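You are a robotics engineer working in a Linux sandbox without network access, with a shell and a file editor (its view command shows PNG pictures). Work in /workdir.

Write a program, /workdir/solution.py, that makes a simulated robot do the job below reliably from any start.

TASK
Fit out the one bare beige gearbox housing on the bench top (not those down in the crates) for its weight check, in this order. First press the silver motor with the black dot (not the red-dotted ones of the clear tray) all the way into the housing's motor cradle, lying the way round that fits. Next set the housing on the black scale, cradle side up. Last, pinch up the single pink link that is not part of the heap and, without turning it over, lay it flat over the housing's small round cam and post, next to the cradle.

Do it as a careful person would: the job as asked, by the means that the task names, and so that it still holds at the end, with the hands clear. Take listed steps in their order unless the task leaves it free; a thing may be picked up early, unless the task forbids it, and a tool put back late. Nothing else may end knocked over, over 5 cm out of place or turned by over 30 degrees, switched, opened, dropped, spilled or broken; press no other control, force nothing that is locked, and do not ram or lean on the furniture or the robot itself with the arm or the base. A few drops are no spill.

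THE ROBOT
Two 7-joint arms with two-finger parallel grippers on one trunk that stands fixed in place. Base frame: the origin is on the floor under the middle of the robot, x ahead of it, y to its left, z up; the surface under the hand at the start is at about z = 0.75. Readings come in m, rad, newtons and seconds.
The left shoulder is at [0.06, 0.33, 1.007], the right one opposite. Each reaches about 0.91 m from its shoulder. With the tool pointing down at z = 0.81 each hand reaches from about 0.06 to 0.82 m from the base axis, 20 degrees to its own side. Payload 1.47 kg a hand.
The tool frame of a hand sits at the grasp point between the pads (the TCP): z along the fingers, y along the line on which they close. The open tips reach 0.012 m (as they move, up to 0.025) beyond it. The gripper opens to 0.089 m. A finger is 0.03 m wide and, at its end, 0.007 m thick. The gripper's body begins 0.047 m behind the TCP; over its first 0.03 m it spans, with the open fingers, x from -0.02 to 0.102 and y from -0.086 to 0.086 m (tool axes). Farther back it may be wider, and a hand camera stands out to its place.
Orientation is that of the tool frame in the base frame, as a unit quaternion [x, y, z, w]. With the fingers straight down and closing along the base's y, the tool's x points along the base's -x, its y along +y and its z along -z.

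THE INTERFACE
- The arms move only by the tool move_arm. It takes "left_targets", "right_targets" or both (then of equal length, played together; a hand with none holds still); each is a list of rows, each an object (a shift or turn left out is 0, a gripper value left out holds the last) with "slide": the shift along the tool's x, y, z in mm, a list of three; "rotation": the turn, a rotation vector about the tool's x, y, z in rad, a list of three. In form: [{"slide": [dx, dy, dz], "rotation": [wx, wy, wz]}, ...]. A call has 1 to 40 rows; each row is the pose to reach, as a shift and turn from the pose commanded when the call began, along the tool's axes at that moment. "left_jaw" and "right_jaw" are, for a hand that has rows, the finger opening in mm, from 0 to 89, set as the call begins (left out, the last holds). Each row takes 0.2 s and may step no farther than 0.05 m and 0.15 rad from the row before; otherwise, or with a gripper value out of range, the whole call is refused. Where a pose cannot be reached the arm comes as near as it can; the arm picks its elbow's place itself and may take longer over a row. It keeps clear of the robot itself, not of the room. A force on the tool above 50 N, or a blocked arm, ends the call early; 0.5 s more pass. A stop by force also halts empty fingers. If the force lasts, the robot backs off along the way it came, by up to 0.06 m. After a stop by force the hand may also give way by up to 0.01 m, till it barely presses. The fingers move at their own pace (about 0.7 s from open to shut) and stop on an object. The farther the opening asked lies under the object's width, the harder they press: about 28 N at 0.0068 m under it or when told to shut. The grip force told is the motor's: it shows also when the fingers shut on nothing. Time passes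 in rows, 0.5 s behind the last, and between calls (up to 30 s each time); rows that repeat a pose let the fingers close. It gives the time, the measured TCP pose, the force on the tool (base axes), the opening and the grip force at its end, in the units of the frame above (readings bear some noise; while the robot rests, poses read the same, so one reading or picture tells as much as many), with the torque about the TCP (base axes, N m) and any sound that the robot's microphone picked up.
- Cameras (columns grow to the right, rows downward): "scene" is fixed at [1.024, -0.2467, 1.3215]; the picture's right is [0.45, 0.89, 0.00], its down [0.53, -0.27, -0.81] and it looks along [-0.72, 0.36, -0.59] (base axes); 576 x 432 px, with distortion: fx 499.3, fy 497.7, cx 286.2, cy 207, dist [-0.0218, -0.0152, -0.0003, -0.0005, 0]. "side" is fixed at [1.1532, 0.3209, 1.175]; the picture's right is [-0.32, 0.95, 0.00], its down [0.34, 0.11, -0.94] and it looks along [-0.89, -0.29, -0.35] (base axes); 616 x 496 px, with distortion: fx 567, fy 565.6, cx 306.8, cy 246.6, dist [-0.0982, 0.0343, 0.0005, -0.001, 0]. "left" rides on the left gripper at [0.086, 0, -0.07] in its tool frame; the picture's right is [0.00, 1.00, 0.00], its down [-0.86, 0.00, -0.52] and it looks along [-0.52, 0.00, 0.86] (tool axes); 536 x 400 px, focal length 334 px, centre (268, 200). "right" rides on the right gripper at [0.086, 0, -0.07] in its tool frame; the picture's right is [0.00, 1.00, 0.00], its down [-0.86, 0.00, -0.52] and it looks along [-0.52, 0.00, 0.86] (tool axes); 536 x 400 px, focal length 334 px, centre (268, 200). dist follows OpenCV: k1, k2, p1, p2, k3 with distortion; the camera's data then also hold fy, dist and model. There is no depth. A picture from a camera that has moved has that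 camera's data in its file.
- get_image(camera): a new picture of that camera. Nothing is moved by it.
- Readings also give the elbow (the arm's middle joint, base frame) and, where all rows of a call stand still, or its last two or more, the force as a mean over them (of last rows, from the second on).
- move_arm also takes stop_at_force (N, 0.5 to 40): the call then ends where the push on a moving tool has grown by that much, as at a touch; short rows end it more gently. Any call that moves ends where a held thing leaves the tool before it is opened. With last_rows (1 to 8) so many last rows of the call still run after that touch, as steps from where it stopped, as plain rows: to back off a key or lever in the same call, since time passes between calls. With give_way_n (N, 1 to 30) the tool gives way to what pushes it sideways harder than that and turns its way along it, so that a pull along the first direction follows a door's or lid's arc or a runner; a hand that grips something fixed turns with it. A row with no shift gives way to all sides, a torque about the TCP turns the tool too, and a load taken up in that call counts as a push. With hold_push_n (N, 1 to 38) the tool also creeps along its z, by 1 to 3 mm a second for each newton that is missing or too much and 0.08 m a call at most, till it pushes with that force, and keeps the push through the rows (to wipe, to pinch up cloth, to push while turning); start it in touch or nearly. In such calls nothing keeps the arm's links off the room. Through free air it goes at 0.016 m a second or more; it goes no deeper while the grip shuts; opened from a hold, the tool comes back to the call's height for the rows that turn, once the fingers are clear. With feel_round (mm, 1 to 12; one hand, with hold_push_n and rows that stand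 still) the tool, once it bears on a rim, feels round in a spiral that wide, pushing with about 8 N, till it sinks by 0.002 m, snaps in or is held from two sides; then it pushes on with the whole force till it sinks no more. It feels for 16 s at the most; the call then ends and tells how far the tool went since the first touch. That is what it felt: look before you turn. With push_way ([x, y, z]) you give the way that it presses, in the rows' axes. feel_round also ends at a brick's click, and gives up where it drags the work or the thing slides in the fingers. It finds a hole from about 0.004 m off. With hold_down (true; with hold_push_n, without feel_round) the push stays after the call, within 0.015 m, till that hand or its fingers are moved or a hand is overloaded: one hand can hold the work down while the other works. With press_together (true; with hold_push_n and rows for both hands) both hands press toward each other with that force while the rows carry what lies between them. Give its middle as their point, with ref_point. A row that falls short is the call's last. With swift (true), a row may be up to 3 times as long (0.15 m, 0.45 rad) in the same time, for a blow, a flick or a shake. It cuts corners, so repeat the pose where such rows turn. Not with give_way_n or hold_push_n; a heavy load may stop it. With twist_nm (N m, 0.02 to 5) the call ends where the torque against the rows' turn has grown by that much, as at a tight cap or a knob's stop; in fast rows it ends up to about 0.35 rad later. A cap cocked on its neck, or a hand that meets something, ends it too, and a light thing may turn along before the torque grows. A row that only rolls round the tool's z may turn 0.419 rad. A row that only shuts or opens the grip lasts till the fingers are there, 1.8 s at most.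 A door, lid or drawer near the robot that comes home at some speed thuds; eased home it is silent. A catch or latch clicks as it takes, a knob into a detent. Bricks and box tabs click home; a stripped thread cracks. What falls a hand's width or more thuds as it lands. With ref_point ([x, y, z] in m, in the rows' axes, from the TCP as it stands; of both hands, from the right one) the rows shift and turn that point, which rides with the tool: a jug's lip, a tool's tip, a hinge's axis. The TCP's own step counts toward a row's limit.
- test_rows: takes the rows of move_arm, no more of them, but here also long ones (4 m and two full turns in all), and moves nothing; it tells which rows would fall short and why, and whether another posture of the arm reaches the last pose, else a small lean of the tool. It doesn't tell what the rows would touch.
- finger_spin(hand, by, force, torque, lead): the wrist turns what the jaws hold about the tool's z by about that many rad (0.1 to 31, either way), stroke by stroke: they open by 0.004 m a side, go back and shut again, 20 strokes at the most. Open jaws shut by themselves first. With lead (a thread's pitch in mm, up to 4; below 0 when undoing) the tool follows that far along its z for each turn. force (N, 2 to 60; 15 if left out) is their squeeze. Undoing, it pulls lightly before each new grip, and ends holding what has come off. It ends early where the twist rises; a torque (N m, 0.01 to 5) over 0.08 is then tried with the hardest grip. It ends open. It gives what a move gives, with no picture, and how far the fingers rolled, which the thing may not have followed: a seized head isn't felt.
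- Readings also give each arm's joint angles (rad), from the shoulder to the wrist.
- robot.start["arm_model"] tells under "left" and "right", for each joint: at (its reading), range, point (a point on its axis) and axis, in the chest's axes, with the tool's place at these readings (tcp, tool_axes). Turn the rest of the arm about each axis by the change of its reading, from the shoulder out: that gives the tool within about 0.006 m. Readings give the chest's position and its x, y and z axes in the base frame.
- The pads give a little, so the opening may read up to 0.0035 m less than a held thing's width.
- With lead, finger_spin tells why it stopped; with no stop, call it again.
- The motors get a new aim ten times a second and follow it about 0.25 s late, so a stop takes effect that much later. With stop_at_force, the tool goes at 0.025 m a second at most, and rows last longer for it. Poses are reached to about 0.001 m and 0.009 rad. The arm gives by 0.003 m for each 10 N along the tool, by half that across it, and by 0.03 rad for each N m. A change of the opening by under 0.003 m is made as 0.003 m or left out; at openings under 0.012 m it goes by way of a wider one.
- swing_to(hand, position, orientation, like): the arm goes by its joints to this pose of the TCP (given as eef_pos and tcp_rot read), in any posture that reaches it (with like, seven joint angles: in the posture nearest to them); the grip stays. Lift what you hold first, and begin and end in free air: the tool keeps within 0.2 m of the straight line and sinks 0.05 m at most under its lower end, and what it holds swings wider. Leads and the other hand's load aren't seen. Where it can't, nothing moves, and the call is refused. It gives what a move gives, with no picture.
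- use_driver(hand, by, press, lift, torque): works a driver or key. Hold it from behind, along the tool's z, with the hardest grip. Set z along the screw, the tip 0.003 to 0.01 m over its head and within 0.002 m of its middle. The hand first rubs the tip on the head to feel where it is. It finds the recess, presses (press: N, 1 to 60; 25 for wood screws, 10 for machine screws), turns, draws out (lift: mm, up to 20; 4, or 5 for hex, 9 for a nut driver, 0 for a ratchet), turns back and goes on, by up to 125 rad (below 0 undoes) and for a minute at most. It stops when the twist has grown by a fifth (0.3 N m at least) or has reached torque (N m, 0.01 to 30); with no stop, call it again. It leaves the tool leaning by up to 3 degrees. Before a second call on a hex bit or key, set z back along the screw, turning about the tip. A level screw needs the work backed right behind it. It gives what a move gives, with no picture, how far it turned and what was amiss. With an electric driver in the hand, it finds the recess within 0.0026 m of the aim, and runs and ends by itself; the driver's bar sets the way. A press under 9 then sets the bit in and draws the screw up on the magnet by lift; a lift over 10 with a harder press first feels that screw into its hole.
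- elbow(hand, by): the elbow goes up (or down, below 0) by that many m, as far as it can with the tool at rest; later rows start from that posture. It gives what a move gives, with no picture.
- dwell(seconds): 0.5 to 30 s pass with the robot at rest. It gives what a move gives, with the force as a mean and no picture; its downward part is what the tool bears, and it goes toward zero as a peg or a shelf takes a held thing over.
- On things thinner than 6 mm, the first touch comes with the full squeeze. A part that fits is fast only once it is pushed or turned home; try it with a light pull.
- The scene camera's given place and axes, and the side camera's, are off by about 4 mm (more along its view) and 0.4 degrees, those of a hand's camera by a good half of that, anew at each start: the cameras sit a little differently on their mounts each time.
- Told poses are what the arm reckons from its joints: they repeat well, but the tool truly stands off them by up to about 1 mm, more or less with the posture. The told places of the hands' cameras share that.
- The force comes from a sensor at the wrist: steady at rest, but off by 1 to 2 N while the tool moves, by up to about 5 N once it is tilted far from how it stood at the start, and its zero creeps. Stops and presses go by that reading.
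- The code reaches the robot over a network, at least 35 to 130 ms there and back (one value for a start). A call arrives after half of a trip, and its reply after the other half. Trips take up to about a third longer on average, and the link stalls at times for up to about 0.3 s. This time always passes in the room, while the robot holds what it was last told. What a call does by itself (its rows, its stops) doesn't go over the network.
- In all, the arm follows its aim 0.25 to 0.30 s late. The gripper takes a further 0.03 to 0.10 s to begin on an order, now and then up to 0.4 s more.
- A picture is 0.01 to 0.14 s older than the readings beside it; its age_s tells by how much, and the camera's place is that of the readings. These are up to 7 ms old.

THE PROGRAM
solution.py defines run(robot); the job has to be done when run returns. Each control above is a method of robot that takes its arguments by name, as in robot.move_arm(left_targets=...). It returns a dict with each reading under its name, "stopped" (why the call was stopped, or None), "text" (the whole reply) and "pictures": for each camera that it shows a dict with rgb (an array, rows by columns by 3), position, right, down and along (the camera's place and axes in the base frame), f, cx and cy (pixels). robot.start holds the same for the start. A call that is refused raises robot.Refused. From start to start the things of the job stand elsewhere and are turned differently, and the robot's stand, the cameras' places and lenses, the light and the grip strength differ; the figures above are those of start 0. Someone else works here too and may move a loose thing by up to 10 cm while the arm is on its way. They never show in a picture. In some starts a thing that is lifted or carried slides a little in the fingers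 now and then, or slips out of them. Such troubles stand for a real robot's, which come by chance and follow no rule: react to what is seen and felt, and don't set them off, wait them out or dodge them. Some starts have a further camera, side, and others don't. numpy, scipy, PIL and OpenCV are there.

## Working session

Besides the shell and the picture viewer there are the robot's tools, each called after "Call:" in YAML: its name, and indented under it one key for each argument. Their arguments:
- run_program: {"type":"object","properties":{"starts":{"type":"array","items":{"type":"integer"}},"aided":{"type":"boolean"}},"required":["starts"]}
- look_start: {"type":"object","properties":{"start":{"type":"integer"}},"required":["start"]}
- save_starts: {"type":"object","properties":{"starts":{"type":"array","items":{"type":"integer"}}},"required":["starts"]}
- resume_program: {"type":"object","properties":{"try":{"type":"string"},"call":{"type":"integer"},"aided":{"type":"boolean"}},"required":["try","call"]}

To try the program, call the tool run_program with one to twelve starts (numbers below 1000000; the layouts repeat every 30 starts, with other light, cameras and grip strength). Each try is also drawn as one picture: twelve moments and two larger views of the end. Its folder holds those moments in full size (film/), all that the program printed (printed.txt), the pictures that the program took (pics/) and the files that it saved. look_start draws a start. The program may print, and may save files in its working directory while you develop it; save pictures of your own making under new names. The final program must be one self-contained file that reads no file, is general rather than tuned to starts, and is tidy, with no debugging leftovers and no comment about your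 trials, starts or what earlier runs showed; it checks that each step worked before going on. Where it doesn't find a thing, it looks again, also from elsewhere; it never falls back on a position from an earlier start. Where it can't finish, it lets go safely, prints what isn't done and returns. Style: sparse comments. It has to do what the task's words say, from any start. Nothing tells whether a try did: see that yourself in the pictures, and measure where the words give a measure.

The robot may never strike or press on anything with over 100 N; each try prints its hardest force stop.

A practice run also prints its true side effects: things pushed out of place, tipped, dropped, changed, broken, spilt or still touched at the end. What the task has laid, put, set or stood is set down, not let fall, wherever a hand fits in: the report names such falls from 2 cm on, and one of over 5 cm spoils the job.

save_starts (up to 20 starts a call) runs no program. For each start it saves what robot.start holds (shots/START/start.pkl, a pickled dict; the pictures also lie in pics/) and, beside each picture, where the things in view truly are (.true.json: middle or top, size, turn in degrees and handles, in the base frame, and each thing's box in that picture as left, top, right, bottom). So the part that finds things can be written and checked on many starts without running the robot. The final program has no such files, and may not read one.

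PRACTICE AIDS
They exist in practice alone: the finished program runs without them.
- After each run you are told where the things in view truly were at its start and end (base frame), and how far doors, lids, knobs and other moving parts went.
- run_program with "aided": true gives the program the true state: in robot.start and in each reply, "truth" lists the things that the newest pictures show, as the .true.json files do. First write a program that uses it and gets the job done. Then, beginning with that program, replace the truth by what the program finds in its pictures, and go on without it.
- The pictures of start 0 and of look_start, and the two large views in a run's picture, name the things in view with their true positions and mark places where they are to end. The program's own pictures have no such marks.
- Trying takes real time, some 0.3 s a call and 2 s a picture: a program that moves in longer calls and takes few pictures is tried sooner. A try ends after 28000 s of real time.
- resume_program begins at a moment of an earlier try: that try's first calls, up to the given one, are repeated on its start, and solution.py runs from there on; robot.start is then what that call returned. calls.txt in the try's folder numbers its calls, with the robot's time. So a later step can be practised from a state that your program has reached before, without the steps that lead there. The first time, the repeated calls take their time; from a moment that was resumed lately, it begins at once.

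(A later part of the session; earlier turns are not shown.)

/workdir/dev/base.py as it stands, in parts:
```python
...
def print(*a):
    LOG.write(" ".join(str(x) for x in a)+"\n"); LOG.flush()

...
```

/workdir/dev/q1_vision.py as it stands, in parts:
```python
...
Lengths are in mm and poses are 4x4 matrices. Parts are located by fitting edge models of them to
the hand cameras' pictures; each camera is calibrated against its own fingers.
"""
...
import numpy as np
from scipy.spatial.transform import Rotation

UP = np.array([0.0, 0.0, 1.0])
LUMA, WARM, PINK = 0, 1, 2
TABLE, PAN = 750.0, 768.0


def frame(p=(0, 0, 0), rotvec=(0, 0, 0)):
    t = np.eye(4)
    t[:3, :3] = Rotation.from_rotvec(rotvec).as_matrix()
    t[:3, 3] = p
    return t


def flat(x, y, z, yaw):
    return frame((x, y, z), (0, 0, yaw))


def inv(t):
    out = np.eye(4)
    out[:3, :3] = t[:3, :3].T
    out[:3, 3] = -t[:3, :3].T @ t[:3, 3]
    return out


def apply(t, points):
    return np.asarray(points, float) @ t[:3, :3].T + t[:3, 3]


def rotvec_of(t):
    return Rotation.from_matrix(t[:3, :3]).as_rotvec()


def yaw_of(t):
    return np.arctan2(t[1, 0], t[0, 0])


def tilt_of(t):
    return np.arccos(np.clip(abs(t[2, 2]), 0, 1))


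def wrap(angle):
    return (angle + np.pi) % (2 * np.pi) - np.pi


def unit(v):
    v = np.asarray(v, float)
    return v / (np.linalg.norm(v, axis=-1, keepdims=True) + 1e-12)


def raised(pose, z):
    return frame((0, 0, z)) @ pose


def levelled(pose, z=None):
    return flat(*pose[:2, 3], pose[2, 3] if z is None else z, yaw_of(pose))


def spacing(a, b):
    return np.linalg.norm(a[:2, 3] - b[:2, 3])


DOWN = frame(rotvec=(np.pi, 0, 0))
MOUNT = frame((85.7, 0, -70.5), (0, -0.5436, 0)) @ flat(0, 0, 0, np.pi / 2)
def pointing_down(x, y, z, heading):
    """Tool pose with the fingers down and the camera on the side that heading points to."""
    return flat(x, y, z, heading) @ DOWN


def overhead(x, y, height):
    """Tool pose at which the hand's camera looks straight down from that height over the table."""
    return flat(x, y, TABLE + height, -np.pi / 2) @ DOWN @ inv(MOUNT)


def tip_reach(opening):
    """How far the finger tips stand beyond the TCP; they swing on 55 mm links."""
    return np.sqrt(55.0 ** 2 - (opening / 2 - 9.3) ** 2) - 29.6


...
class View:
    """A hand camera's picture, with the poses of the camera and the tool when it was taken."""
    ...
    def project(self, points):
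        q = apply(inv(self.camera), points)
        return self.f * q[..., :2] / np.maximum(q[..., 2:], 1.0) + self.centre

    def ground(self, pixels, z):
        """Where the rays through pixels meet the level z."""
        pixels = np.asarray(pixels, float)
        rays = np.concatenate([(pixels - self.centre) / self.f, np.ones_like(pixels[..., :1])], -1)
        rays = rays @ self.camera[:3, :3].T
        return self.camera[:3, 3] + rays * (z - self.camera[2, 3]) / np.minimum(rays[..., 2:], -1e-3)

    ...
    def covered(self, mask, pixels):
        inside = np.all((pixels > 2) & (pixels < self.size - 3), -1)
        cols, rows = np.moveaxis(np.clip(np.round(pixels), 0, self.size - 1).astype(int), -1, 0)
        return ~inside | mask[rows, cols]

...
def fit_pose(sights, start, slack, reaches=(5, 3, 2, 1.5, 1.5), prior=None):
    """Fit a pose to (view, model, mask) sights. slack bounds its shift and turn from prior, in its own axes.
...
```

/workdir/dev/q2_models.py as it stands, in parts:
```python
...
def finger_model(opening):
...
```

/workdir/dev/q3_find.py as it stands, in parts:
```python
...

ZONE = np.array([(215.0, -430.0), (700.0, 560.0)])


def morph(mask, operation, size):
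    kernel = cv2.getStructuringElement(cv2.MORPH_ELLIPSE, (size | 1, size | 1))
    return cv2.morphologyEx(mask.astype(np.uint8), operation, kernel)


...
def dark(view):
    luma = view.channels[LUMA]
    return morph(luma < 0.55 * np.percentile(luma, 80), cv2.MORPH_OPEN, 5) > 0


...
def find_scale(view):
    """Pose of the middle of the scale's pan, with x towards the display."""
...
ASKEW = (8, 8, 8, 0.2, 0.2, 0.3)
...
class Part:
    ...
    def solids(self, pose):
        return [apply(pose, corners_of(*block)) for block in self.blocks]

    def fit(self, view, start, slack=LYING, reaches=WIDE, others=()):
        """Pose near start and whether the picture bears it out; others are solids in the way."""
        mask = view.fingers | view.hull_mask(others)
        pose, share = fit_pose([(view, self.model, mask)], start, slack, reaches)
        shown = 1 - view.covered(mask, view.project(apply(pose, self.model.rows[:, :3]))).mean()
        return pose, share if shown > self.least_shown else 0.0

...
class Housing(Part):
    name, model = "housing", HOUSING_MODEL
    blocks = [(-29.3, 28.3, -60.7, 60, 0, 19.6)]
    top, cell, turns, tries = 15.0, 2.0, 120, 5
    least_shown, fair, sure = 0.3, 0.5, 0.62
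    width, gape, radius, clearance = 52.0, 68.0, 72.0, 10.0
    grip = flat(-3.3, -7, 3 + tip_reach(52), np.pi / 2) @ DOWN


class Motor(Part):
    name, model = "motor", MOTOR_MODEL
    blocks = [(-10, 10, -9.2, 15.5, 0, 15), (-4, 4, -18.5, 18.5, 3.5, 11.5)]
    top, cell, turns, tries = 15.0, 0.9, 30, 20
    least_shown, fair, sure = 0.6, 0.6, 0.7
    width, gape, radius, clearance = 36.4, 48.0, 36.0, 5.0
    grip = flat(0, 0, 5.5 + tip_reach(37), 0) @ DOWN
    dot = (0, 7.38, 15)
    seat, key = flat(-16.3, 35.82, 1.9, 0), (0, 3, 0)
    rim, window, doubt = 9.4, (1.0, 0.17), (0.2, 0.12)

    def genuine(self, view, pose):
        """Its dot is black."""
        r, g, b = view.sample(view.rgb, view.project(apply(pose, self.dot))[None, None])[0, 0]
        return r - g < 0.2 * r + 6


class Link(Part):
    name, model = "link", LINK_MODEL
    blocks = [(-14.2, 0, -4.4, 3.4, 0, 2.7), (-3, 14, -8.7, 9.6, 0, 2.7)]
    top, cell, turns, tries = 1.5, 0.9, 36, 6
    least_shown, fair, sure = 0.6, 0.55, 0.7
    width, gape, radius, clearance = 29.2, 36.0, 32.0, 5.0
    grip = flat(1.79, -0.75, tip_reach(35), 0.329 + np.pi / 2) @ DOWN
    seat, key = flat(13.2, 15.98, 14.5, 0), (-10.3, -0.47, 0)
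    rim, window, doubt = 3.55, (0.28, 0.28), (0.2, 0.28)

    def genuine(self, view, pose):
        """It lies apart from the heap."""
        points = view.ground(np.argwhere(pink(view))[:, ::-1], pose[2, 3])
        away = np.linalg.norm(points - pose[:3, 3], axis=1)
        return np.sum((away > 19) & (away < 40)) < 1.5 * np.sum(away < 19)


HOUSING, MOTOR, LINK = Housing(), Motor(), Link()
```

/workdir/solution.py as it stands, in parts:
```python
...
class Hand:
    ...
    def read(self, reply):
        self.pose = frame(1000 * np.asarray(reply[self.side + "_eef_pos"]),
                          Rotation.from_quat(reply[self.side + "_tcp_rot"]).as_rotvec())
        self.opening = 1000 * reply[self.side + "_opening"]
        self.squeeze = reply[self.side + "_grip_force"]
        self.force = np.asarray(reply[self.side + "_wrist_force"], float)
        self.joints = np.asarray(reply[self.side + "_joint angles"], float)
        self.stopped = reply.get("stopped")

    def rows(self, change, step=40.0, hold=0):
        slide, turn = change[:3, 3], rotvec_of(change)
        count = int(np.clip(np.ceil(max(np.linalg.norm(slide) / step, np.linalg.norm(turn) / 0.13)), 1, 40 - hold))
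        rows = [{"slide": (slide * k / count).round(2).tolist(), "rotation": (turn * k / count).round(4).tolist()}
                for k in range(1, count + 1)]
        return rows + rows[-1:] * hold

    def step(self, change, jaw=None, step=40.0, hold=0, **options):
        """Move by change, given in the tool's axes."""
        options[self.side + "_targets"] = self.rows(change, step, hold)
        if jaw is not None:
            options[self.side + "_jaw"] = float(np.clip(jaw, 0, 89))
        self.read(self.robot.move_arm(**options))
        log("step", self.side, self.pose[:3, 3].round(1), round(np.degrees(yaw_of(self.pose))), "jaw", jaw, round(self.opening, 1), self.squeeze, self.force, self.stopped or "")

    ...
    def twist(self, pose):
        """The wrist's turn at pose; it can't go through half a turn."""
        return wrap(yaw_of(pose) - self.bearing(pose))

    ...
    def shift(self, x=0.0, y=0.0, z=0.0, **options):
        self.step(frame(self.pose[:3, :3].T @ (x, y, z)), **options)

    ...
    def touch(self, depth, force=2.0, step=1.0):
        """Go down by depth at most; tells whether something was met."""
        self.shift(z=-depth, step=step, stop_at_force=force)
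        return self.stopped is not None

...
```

```bash
cd /workdir/dev; cat > q4_hand.py <<'E'


# ---------------------------------------------------------------- the bench and the hands

class Trouble(Exception):
    """A step went wrong; the job looks again and goes on from what it sees."""


class Shifted(Trouble):
    """The held part has moved in the fingers."""


class Bench:
    """Height map of the bench top, so that parts can be carried low and set down on a free spot."""
    CELL, CLUTTER, LEDGE = 4.0, 30.0, 22.0

    def __init__(self):
        spans = [np.arange(a, b, self.CELL) for a, b in ZONE.T]
        self.points = np.stack(np.meshgrid(*spans, TABLE, indexing="ij"), -1)[:, :, 0]
        self.clutter = np.full(self.points.shape[:2], self.CLUTTER, np.float32)
        self.scale = None
        self.parts = {}

    def note(self, view):
        top = view.rgb.max(-1)
        taken = morph((top - view.rgb.min(-1) > 0.2 * top) | dark(view), cv2.MORPH_OPEN, 5) > 0
        pixels = view.project(self.points)
        seen = ~view.covered(view.fingers, pixels)
        self.clutter[seen] = self.CLUTTER * view.covered(taken, pixels)[seen]

    def within(self, pose, block, margin=0.0, points=None):
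        x, y, _ = np.moveaxis(apply(inv(levelled(pose)), self.points if points is None else points), -1, 0)
        return (x > block[0] - margin) & (x < block[1] + margin) & (y > block[2] - margin) & (y < block[3] + margin)

    def level_at(self, pose):
        return PAN if self.scale is not None and self.within(self.scale, SCALE_BODY, 0, pose[:3, 3]) else TABLE

    def vacate(self, part):
        self.clutter[self.within(self.parts.pop(part), part.blocks[0], 20)] = 0

    def relief(self, radius):
        """The highest and the lowest level within radius of each cell."""
        height = self.clutter.copy()
        for part, pose in self.parts.items():
            height[self.within(pose, part.blocks[0], 18)] = 0
        if self.scale is not None:
            height[self.within(self.scale, SCALE_BODY, 18)] = 0
            height[self.within(self.scale, SCALE_BODY)] = PAN - TABLE
            height[self.within(self.scale, SCALE_PANEL)] = self.LEDGE
        for part, pose in self.parts.items():
            for block in part.blocks:
                cells = self.within(pose, block, 2)
                height[cells] = np.maximum(height[cells], pose[2, 3] - TABLE + block[5])
        around = cv2.getStructuringElement(cv2.MORPH_ELLIPSE, (2 * round(radius / self.CELL) + 1,) * 2)
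        return cv2.dilate(height, around), cv2.erode(height, around)

    def route(self, start, goal, part):
        """Points from start to above goal that skim the bench, by a detour where that keeps them lower."""
        highest, _ = self.relief(part.radius)
        sideways = unit(np.cross(UP, goal - start))
        routes = []
        for detour in (0, 40, -40, 80, -80, 120, -120):
            corners = [start, (start + goal) / 2 + detour * sideways, goal]
            points = np.vstack([np.linspace(a, b, int(np.linalg.norm(b - a) / 4) + 2)
                                for a, b in zip(corners, corners[1:])])
            cells = np.clip(np.round((points[:, :2] - ZONE[0]) / self.CELL), 0, np.subtract(highest.shape, 1))
            rise = highest[tuple(cells.T.astype(int))]
            points[:, 2] = TABLE + part.clearance + maximum_filter1d(rise, 3)
            routes.append((np.sum(1 + rise / 20), points))
        return np.vstack([start, min(routes, key=lambda entry: entry[0])[1]])

    def free_spot(self, near, part, hands):
        """The nearest place with room for the part, on the table or the scale, that all of hands reach."""
        highest, lowest = self.relief(part.radius - 4)
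        free = (highest == lowest) & ((highest == 0) | (highest == PAN - TABLE)) & (self.points[..., 0] > 300)
        for hand in hands:
            free &= hand.reaches(self.points)
        if not free.any():
            raise Trouble("no room to set the %s down" % part.name)
        spots = self.points[free] + highest[free][:, None] * UP
        return flat(*spots[np.linalg.norm(spots - near[:3, 3], axis=1).argmin()], yaw_of(near))


class Hand:
    SAFE = 875.0

    def __init__(self, robot, side):
        self.robot, self.side = robot, side
        self.sign = 1 if side == "left" else -1
        self.shoulder = np.array([60.0, 330.0 * self.sign])
        self.correction = None
        self.part = self.held = None
        self.read(robot.start)

    def read(self, reply):
        self.pose = frame(1000 * np.asarray(reply[self.side + "_eef_pos"]),
                          Rotation.from_quat(reply[self.side + "_tcp_rot"]).as_rotvec())
        self.opening = 1000 * reply[self.side + "_opening"]
        self.squeeze = reply[self.side + "_grip_force"]
        self.push = reply[self.side + "_wrist_force"][2]
        self.wrist = self.sign * reply[self.side + "_joint angles"][6]
        self.stopped = reply.get("stopped")

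    def run(self, changes, jaw=None, **options):
        """Go through poses given relative to the tool."""
        options[self.side + "_targets"] = [{"slide": c[:3, 3].round(2).tolist(), "rotation": rotvec_of(c).round(4).tolist()}
                                           for c in changes]
        if jaw is not None:
            options[self.side + "_jaw"] = float(jaw)
        self.read(self.robot.move_arm(**options))
        log("step", self.side, self.pose[:3, 3].round(1), round(np.degrees(yaw_of(self.pose))), "jaw", jaw, round(self.opening, 1), self.squeeze, self.push, (self.stopped or "")[:90])

    def step(self, change, pace=40.0, rest=0, **options):
        slide, turn = change[:3, 3], rotvec_of(change)
        count = int(np.clip(np.ceil(max(np.linalg.norm(slide) / pace, np.linalg.norm(turn) / 0.13)), 1, 40 - rest))
        self.run([frame(slide * k / count, turn * k / count) for k in range(1, count + 1)] + [change] * rest, **options)

    def move(self, target, **options):
        self.step(inv(self.pose) @ target, **options)

    def lift(self, z, **options):
        self.step(frame(z * self.pose[2, :3]), **options)

    def jaws(self, opening):
        self.step(np.eye(4), jaw=opening, rest=3)

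    def touch(self, depth, force=2.0):
        """Go down by depth at most; tells whether something was met."""
        self.lift(-depth, pace=1.5, stop_at_force=force)
        return self.stopped is not None

    def reaches(self, points):
        return (np.linalg.norm(points[..., :2] - self.shoulder, axis=-1) < 670) & (self.sign * points[..., 1] > -200)

    def bearing(self, pose):
        return np.arctan2(*(pose[:2, 3] - self.shoulder)[::-1])

    def twist(self, pose):
        """The wrist's turn at pose; it can't go through half a turn."""
        return wrap(yaw_of(pose) - self.bearing(pose))

    def turn_to(self, target):
        """The turn about the vertical that leads to target the way round that the wrist allows."""
        now = self.wrist + wrap(self.twist(self.pose) - self.wrist)
        return self.twist(target) - now + wrap(self.bearing(target) - self.bearing(self.pose))

    def go(self, target, jaw=None):
        """Take the empty hand to target, over the top of everything on the bench."""
        if spacing(self.pose, target) > 25 or abs(self.turn_to(target)) > 0.5:
            if self.pose[2, 3] < self.SAFE - 5:
                self.lift(self.SAFE - self.pose[2, 3])
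            above = raised(target, max(0, self.SAFE - target[2, 3]))
            for _ in range(3):
                turn = self.turn_to(above)
                if abs(turn) < 2.6:
                    break
                part = 2.2 / abs(turn)
                self.move(frame(part * (above - self.pose)[:3, 3]) @ self.pose
                          @ frame(rotvec=part * turn * self.pose[2, :3]))
            if above[2, 3] > target[2, 3]:
                self.move(above, jaw=jaw)
        for _ in range(2):
            self.move(target, jaw=jaw, rest=2)
            miss = inv(self.pose) @ target
            if np.linalg.norm(miss[:3, 3]) < 4 and np.linalg.norm(rotvec_of(miss)) < 0.04:
                return
        raise Trouble("the %s arm fell short of a pose" % self.side)

    def park(self):
        home = pointing_down(330, 430 * self.sign, 950, 0)
        if spacing(self.pose, home) > 25:
            self.go(home)

    def look(self):
        picture = self.robot.get_image(camera=self.side)["pictures"][self.side]
        keep(self, picture) #DBG
        return View(picture, self.opening, np.eye(4) if self.correction is None else self.correction)

    def calibrate(self):
        """Find how the camera sits on its mount from where it sees the fingers, against the pale bench."""
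        for x, y in ((380, 250), (340, 180), (420, 320)):
            self.go(pointing_down(x, y * self.sign, 825, -self.sign * np.pi / 2))
            sights = []
            for opening in (89, 20):
                self.jaws(opening)
                view = self.look()
                view.camera = MOUNT
                sights.append((view, finger_model(self.opening), np.zeros_like(view.fingers)))
            tool, share = fit_pose(sights, np.eye(4), [1.5] * 3 + [0.004] * 3, (12, 6, 3, 1.5, 1.5))
            log("RES calibrated", self.side, six(tool), share)
            if share > 0.85:
                break
        self.correction = inv(MOUNT) @ inv(tool) @ MOUNT if share > 0.5 else np.eye(4)

    def check_hold(self, view):
        """Pose of the held part. Raises if it has gone or has shifted."""
        part = self.part
        expected = view.tool @ self.held
        pose, share = part.fit(view, expected, part.play, (6, 4, 2.5, 1.5, 1.5))
        slip = inv(expected) @ pose
        log("hold", six(slip), share)
        if self.squeeze < 5 or self.opening < part.width - 2.5:
            raise Trouble("the %s left the fingers" % part.name)
        if share < part.fair or np.linalg.norm(slip[:3, 3]) > part.slip or np.linalg.norm(rotvec_of(slip)) > part.slip / 15:
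            raise Shifted("the %s shifted in the fingers" % part.name)
        return pose
E
cat > q5_job.py <<'E'


# ---------------------------------------------------------------- the job

class Belief:
    """Where a narrow opening may lie about its expected place, given the places that didn't enter it."""

    def __init__(self, part):
        self.places = np.stack(np.meshgrid(*[np.arange(-1.2, 1.21, 0.1)] * 2), -1).reshape(-1, 2)
        self.window = np.array(part.window)
        self.weights = (1 + np.sum((self.places / part.doubt) ** 2, 1) / 4) ** -3

    def enters(self, offsets):
        return np.exp(-0.7 * np.sum((offsets / self.window) ** 2, -1) ** 1.5)

    def rule_out(self, place):
        self.weights *= 1 - 0.85 * self.enters(self.places - place)

    def aim(self):
        return self.places[(self.enters(self.places[:, None] - self.places) @ self.weights).argmax()]


class Job:
    LOOKOUTS = [(400, 150, 340), (400, -80, 340), (400, 330, 340), (540, 60, 340), (540, -200, 340),
                *[(x, y, 240) for x in (330, 450, 570) for y in (-220, -60, 100, 260, 400) if (x, y) != (570, 400)]]

    def __init__(self, robot):
        self.hands = [Hand(robot, "left"), Hand(robot, "right")]
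        self.bench = Bench()
        self.undone = list(STEPS)

    def hand_for(self, *poses):
        """The nearest hand that reaches all of poses, or None."""
        able = [hand for hand in self.hands if all(hand.reaches(pose[:3, 3]) for pose in poses)]
        return min(able, default=None, key=lambda hand: max(np.hypot(*(p[:2, 3] - hand.shoulder)) for p in poses))

    def call_on(self, pose, hand=None):
        """Make a hand ready to work at pose, with the other one out of the way."""
        hand = hand or self.hand_for(pose) or self.hands[pose[1, 3] < 0]
        for other in self.hands:
            if other is not hand:
                other.park()
        if hand.correction is None:
            hand.calibrate()
        return hand

    def survey(self, x, y, height):
        hand = self.call_on(flat(x, y, TABLE, 0))
        hand.go(overhead(x, y, height), jaw=89)
        view = hand.look()
        self.bench.note(view)
        return view

    def lookouts(self, near):
        if near is None:
            return self.LOOKOUTS
        x, y = np.clip(near[:2, 3], (320, -300), (620, 420))
        return [(x - 15, y, 320)] + sorted(self.LOOKOUTS, key=lambda s: np.hypot(s[0] - x, s[1] - y) - s[2])

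    def search(self, part):
        """Look for the part from above, beginning where it was last seen."""
        for spot in self.lookouts(self.bench.parts.pop(part, None)):
            view = self.survey(*spot)
            pose = part.spot(view, (TABLE, PAN) if self.bench.scale is not None else (TABLE,))
            if pose is not None:
                level = self.bench.level_at(pose)
                pose = flat(*view.ground(view.project(apply(pose, (0, 0, part.top))), level + part.top)[:2], level, yaw_of(pose))
                self.bench.parts[part] = pose
                log("RES found", part.name, six(pose))
                return pose
        raise LookupError("the %s is nowhere to be seen" % part.name)

    def search_scale(self):
        for spot in self.lookouts(self.bench.scale if self.bench.scale is not None else flat(600, -120, PAN, 0)):
            scale = find_scale(self.survey(*spot))
            if scale is not None and np.hypot(*(scale[:2, 3] - spot[:2])) > 35:
                scale = find_scale(self.survey(scale[0, 3] - 15, scale[1, 3], 320))
            if scale is not None:
                self.bench.scale = scale
                log("RES scale", six(scale))
                return
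        raise LookupError("the scale is nowhere to be seen")

    def in_the_way(self, part, pose):
        """Solids of the parts that sit on the housing and hide some of it."""
        if part is not HOUSING:
            return []
        return [s for other, step in ((MOTOR, PRESS), (LINK, LAY)) if step not in self.undone
                for s in other.solids(pose @ other.seat)]

    def follow(self, view, part, pose, others=()):
        """The part's pose, by a picture taken near where it was; None if it isn't there."""
        start = levelled(pose, self.bench.level_at(pose))
        pose, share = part.fit(view, start, others=[*others, *self.in_the_way(part, pose)])
        log("follow", part.name, six(pose), share)
        return pose if share > part.fair else part.spot(view, [start[2, 3]])

    def approach(self, part, goal=None):
        """Bring a hand, open, over the part, from the side that also suits goal. Gives hand, grip and view."""
        pose = self.bench.parts.get(part)
        for _ in range(6):
            pose = self.search(part) if pose is None else pose
            stops = [pose] if goal is None or self.hand_for(pose, goal) is None else [pose, goal]
            hand = self.call_on(pose, self.hand_for(*stops))
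            grip = min((part.grip, part.grip @ flat(0, 0, 0, np.pi)),
                       key=lambda grip: max(abs(hand.twist(stop @ grip)) for stop in stops))
            hand.go(raised(levelled(pose) @ grip, 27), jaw=part.gape)
            view = hand.look()
            aimed, pose = pose, self.follow(view, part, pose)
            if pose is not None:
                self.bench.parts[part] = pose
                if spacing(pose, aimed) < 6 and abs(wrap(yaw_of(pose) - yaw_of(aimed))) < 0.15:
                    return hand, grip, view
        raise Trouble("the %s doesn't stay in sight" % part.name)

    def pick(self, part, goal):
        hand, grip, view = self.approach(part, goal)
        pose = self.bench.parts[part]
        short = 2.5 if part is LINK else 0
        hand.step(inv(view.tool) @ raised(pose @ grip, short), pace=10, stop_at_force=4)
        if hand.stopped and hand.pose[2, 3] > (pose @ grip)[2, 3] + short + 1.5:
            raise Trouble("the fingers met something beside the %s" % part.name)
        if part is LINK:
            # The finger tips have to bear on the surface, or they ride over the thin link.
            hand.touch(8)
            hand.lift(-1.5)
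        hand.jaws(part.width - 9)
        hand.part, hand.held = part, inv(grip)
        view = hand.look()
        start = levelled(view.tool @ hand.held)
        if part is LINK:
            start[2, 3] = apply(view.tool, (0, 0, tip_reach(hand.opening) + 0.3))[2]
        pose, share = part.fit(view, start, (5, 5, part.depth_doubt, 0.002, 0.002, 0.3), others=self.in_the_way(part, start))
        log("RES picked", part.name, hand.opening, hand.squeeze, six(inv(start) @ pose), share)
        if hand.squeeze < 5 or abs(hand.opening - part.width) > 2.5 or share < part.fair:
            hand.part = None
            hand.jaws(part.gape)
            raise Trouble("the %s wasn't gripped well" % part.name)
        hand.held = inv(view.tool) @ pose
        self.bench.vacate(part)
        return hand

    def carry(self, hand, goal, watch=True):
        """Take the held part slowly and low to above goal, looking at it on the way."""
        part, start = hand.part, hand.pose @ hand.held
        points = self.bench.route(start[:3, 3], goal[:3, 3], part)
        run = np.r_[0, np.cumsum(np.linalg.norm(np.diff(points[:, :2], axis=0), axis=1))]
        yaws = yaw_of(start) + hand.turn_to(goal @ inv(hand.held)) * run / max(run[-1], 1e-6)
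        path = np.c_[points, yaws]
        length = np.r_[0, np.cumsum(np.linalg.norm(np.diff(path, axis=0) * (1, 1, 1, 100), axis=1))]
        marks = np.linspace(0, length[-1], int(length[-1] / 8) + 2)[1:]
        path = np.stack([np.interp(marks, length, column) for column in path.T], -1)
        for leg in np.array_split(path, len(path) // 16 + 1):
            hand.run([inv(hand.pose) @ flat(*point) @ inv(hand.held) for point in [*leg, leg[-1]]])
            stopped = hand.stopped
            if watch or stopped:
                pose = hand.check_hold(hand.look())
                if part is HOUSING:
                    hand.held = inv(hand.pose) @ pose
            if stopped:
                raise Trouble("the arm was stopped while it carried the %s" % part.name)

    def set_down(self, hand, goal):
        part = hand.part
        self.carry(hand, goal, watch=part is HOUSING)
        drop = (hand.pose @ hand.held)[2, 3] - goal[2, 3]
        hand.touch(drop + 5)
        hand.jaws(part.gape)
        hand.part = None
        self.bench.parts[part] = goal
        hand.lift(27, pace=10)

    def bring(self, part, goal):
        """Pick the part up with a hand that reaches goal; the other hand brings it nearer if need be."""
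        hand = self.pick(part, goal)
        if not hand.reaches(goal[:3, 3]):
            self.set_down(hand, self.bench.free_spot(hand.pose @ hand.held, part, self.hands))
            hand = self.pick(part, goal)
        return hand

    def insert(self, hand):
        """Lower the held part into its seat, steering by sight and trying again where it catches."""
        part, key = hand.part, np.array(hand.part.key)
        housing = self.bench.parts[HOUSING]
        belief, depth_errors = Belief(part), []
        aim, steered, idle = belief.aim(), 0, hand.push
        for _ in range(120):
            view = hand.look()
            pose = hand.check_hold(view)
            housing = self.follow(view, HOUSING, housing, part.solids(pose))
            if housing is None:
                raise Trouble("the housing has been moved")
            self.bench.parts[HOUSING] = housing
            seat = housing @ part.seat
            offset = apply(inv(seat) @ pose, key) - key
            # Errors of depth lie along the line of sight; they show when the part catches on the rim.
            ray = apply(inv(seat), view.camera[:3, 3]) - key - offset
            caught = hand.push > idle + 1.2 and abs(offset[2] - part.rim) < 1.5
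            if caught:
                depth_errors.append(offset[2] - part.rim)
            offset -= ray / ray[2] * np.median([0.0] + 2 * depth_errors)
            miss = np.r_[aim - offset[:2], 0]
            turn = wrap(yaw_of(seat) - yaw_of(pose))
            log("RES ins", offset, "aim", aim, "turn", np.degrees(turn), "push", hand.push - idle, "CAUGHT" if caught else "")
            if offset[2] < part.rim - 1.5:
                return
            if caught:
                belief.rule_out(offset[:2] - ray[:2] / ray[2] * (offset[2] - part.rim))
                aim, steered = belief.aim(), 0
                hand.lift(1 + round((hand.push - idle) / 2.5))
            elif hand.push > idle + 3:
                raise Trouble("something is in the way of the %s" % part.name)
            elif np.linalg.norm(miss) > 3 or offset[2] > part.rim + 3:
                height = part.rim + 1.3 if np.linalg.norm(miss) < 3 else offset[2]
                if np.linalg.norm(miss) > 15:
                    self.carry(hand, seat)
                else:
                    hand.step(inv(view.tool) @ seat @ frame((*aim, height)) @ inv(inv(view.tool) @ pose), pace=5)
            elif steered < 5 and offset[2] > part.rim + 0.25 and (np.linalg.norm(miss[:2] / part.window) > 0.55 or abs(turn) > 0.022):
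                self.steer(hand, view.tool, apply(pose, key), seat[:3, :3] @ miss, turn)
                steered += 1
            else:
                hand.lift(-1)
        raise Trouble("the %s doesn't go in" % part.name)

    @staticmethod
    def steer(hand, tool, point, shift, turn):
        """Move point by shift. The arm moves in steps of 1 mm, so less than that is done by leaning the tool."""
        lever = point[2] - tool[2, 3]
        lean = -lever * tool[:3, 2] * (1, 1, 0)
        if np.linalg.norm(shift + lean) > 1.0 or abs(turn) > 0.022:
            upright = pointing_down(*tool[:3, 3], yaw_of(tool))
            about = point - lean
            hand.step(inv(tool) @ frame(point + shift) @ flat(0, 0, 0, turn) @ frame(-about) @ upright)
        else:
            hand.step(frame(rotvec=tool[:3, :3].T @ np.cross(UP, shift) / lever))

    def seated(self, view, part, housing):
        """The part's pose relative to its seat, or None if it isn't seen there."""
        seat = housing @ part.seat
        pose, share = part.fit(view, seat, part.seat_play, (6, 4, 2.5, 1.5, 1.5))
        log("RES seated?", part.name, six(inv(seat) @ pose), share)
        return inv(seat) @ pose if share > part.fair else None

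    def inspect(self):
        """Look at the housing from close by and note which steps are still to do."""
        _, _, view = self.approach(HOUSING)
        housing = self.bench.parts[HOUSING]
        motor, link = (self.seated(view, part, housing) for part in (MOTOR, LINK))
        self.motor_in = motor is not None and np.hypot(*motor[:2, 3]) < 1.2 and tilt_of(motor) < 0.2
        done = {PRESS: self.motor_in and self.presses > 0 and motor[2, 3] < (0.6 if self.presses < 3 else 1.2),
                WEIGH: spacing(housing, self.bench.scale) < 20,
                LAY: link is not None and np.hypot(*link[:2, 3]) < 1.2 and abs(yaw_of(link)) < 0.12}
        self.undone = [step for step in STEPS if not done[step]]
        log("RES inspect", six(housing), done.values())

    def fit_motor(self):
        if not self.motor_in:
            self.presses = 0
            hand = self.bring(MOTOR, self.bench.parts[HOUSING] @ MOTOR.seat)
            self.carry(hand, self.bench.parts[HOUSING] @ MOTOR.seat)
            self.insert(hand)
            hand.touch(3)
            hand.jaws(MOTOR.width + 5.5)
            hand.part = None
            hand.lift(20, pace=10)
            return
        housing = self.bench.parts[HOUSING]
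        hand = self.call_on(housing)
        # Nearly shut, the fingers stand across the motor's top, clear of the boss beside it.
        tips = [housing @ MOTOR.seat @ flat(-2, (3, -1, 7)[self.presses % 3], 25 + tip_reach(8), yaw) @ DOWN for yaw in (0, np.pi)]
        hand.go(raised(min(tips, key=lambda pose: abs(hand.twist(pose))), 5), jaw=8)
        view = hand.look()
        seen = self.follow(view, HOUSING, housing, MOTOR.solids(housing @ MOTOR.seat))
        if seen is None or spacing(seen, housing) > 3 or abs(wrap(yaw_of(seen) - yaw_of(housing))) > 0.05:
            raise Trouble("the housing has been moved")
        hand.step(inv(view.tool) @ seen @ inv(housing) @ min(tips, key=lambda pose: abs(hand.twist(pose))))
        hand.touch(14)
        hand.step(np.eye(4), rest=5, hold_push_n=32 if self.presses == 0 else 37)
        self.presses += 1
        hand.lift(30, pace=10)

    def weigh(self):
        self.search_scale()
        goal = self.bench.scale @ flat(0, 0, 0, np.pi)
        self.set_down(self.bring(HOUSING, goal), goal)

    def lay_link(self):
        hand = self.bring(LINK, self.bench.parts[HOUSING] @ LINK.seat)
        self.carry(hand, self.bench.parts[HOUSING] @ LINK.seat)
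        self.insert(hand)
        hand.touch(5)
        hand.jaws(LINK.width + 5)
        hand.part = None
        hand.lift(20, pace=10)

    def let_go(self):
        """After trouble: set down whatever is still held and get the fingers clear."""
        for hand in self.hands:
            part = hand.part
            if part is not None:
                pose = hand.pose @ hand.held
                try:
                    if hand.squeeze > 5:
                        self.set_down(hand, self.bench.free_spot(pose, part, [hand]))
                except Trouble:
                    pose = hand.pose @ hand.held
                    if hand.squeeze > 5:
                        hand.touch(50)
                        hand.jaws(part.gape)
                if hand.part is not None:
                    hand.part = None
                    self.bench.parts[part] = levelled(pose, self.bench.level_at(pose))
            if hand.pose[2, 3] < 820:
                hand.lift(30, pace=10)

    def work(self):
        self.presses = 0
        self.search_scale()
        actions = {PRESS: self.fit_motor, WEIGH: self.weigh, LAY: self.lay_link}
        for _ in range(30):
            try:
                self.inspect()
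                if not self.undone:
                    return
                actions[self.undone[0]]()
            except Trouble as trouble:
                print("Trying again:", trouble)
                log("RES TROUBLE", trouble)
                self.let_go()


def run(robot):
    job = Job(robot)
    try:
        job.work()
    except (LookupError, Trouble, robot.Refused) as error:
        print("Giving up:", error)
        job.let_go()
    for hand in job.hands:
        if hand.pose[2, 3] < hand.SAFE:
            hand.lift(hand.SAFE + 40 - hand.pose[2, 3])
    for step in job.undone:
        print("Not done:", step)
E
python - <<'E'
s=open('q3_find.py').read()
s=s.replace('''    width, gape, radius, clearance = 52.0, 68.0, 72.0, 10.0
''','''    width, gape, radius, clearance = 52.0, 68.0, 72.0, 10.0
    play, slip, depth_doubt = ASKEW, 8.0, 1.5
''')
s=s.replace('''    width, gape, radius, clearance = 36.4, 48.0, 36.0, 5.0
''','''    width, gape, radius, clearance = 36.4, 48.0, 36.0, 5.0
    play, slip, depth_doubt = (3, 3, 0.03, 0.002, 0.002, 0.2), 0.8, 1.0
    seat_play = (0.15, 0.15, 3, 0.1, 0.1, 0.03)
''')
s=s.replace('''    width, gape, radius, clearance = 29.2, 36.0, 32.0, 5.0
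''','''    width, gape, radius, clearance = 29.2, 36.0, 32.0, 5.0
    play, slip, depth_doubt = (3, 3, 0.01, 0.002, 0.002, 0.2), 0.8, 0.01
    seat_play = (3, 3, 0.02, 0.01, 0.01, 0.2)
''')
s=s.replace("ZONE = np.array([(215.0, -430.0), (700.0, 560.0)])\n","ZONE = np.array([(215.0, -430.0), (700.0, 560.0)])\nSCALE_BODY, SCALE_PANEL = (-92, 128, -85, 85), (70, 128, -85, 85)\n")
open('q3_find.py','w').write(s)
s=open('q1_vision.py').read()
s=s.replace("from scipy.spatial","from scipy.ndimage import maximum_filter1d\nfrom scipy.spatial")
s=s.replace("TABLE, PAN = 750.0, 768.0\n",'''TABLE, PAN = 750.0, 768.0
PRESS, WEIGH, LAY = STEPS = ("press the motor into its cradle", "set the housing on the scale",
                             "lay the link over the cam and post")
''')
open('q1_vision.py','w').write(s)
E
cat > qdbg.py <<'E'

import pickle
np.set_printoptions(precision=2, suppress=True, linewidth=200)
LOG = open("log.txt", "w")
SHOTS = [0]
def log(*a):
    LOG.write(" ".join(("%.2f" % x) if isinstance(x, (float, np.floating)) else str(x) for x in a) + "\n"); LOG.flush()
def keep(hand, picture):
    SHOTS[0] += 1
    pickle.dump(dict(pic=picture, opening=hand.opening, correction=np.eye(4) if hand.correction is None else hand.correction, pose=hand.pose, side=hand.side, held=hand.held), open("v%03d.pkl" % SHOTS[0], "wb"))
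    log("look", SHOTS[0], hand.side)
def six(t): return np.r_[t[:3, 3], np.degrees(rotvec_of(t))]
E
cat > build.py <<'E'
import sys,re
final='final' in sys.argv
extra=[a for a in sys.argv[1:] if a.endswith('.py')]
parts=['q1_vision.py']+([] if final else ['qdbg.py'])+['q2_models.py','q3_find.py','q4_hand.py','q5_job.py']+extra
s=''.join(open('/workdir/dev/'+p).read() for p in parts)
if final: s=''.join(l for l in s.splitlines(True) if not l.strip().startswith('log(') and '#DBG' not in l)
compile(s,'solution.py','exec'); open('/workdir/solution.py','w').write(s); print(len(s.splitlines()),'lines')
E
python build.py; python -m pyflakes ../solution.py 2>&1 | head; df -h /workdir | tail -1; du -sh ../runs
```

```text
1121 lines
python3.13: No module named pyflakes
/dev/vda        252G  2.6G   79G   4% /
1.1G	../runs
```

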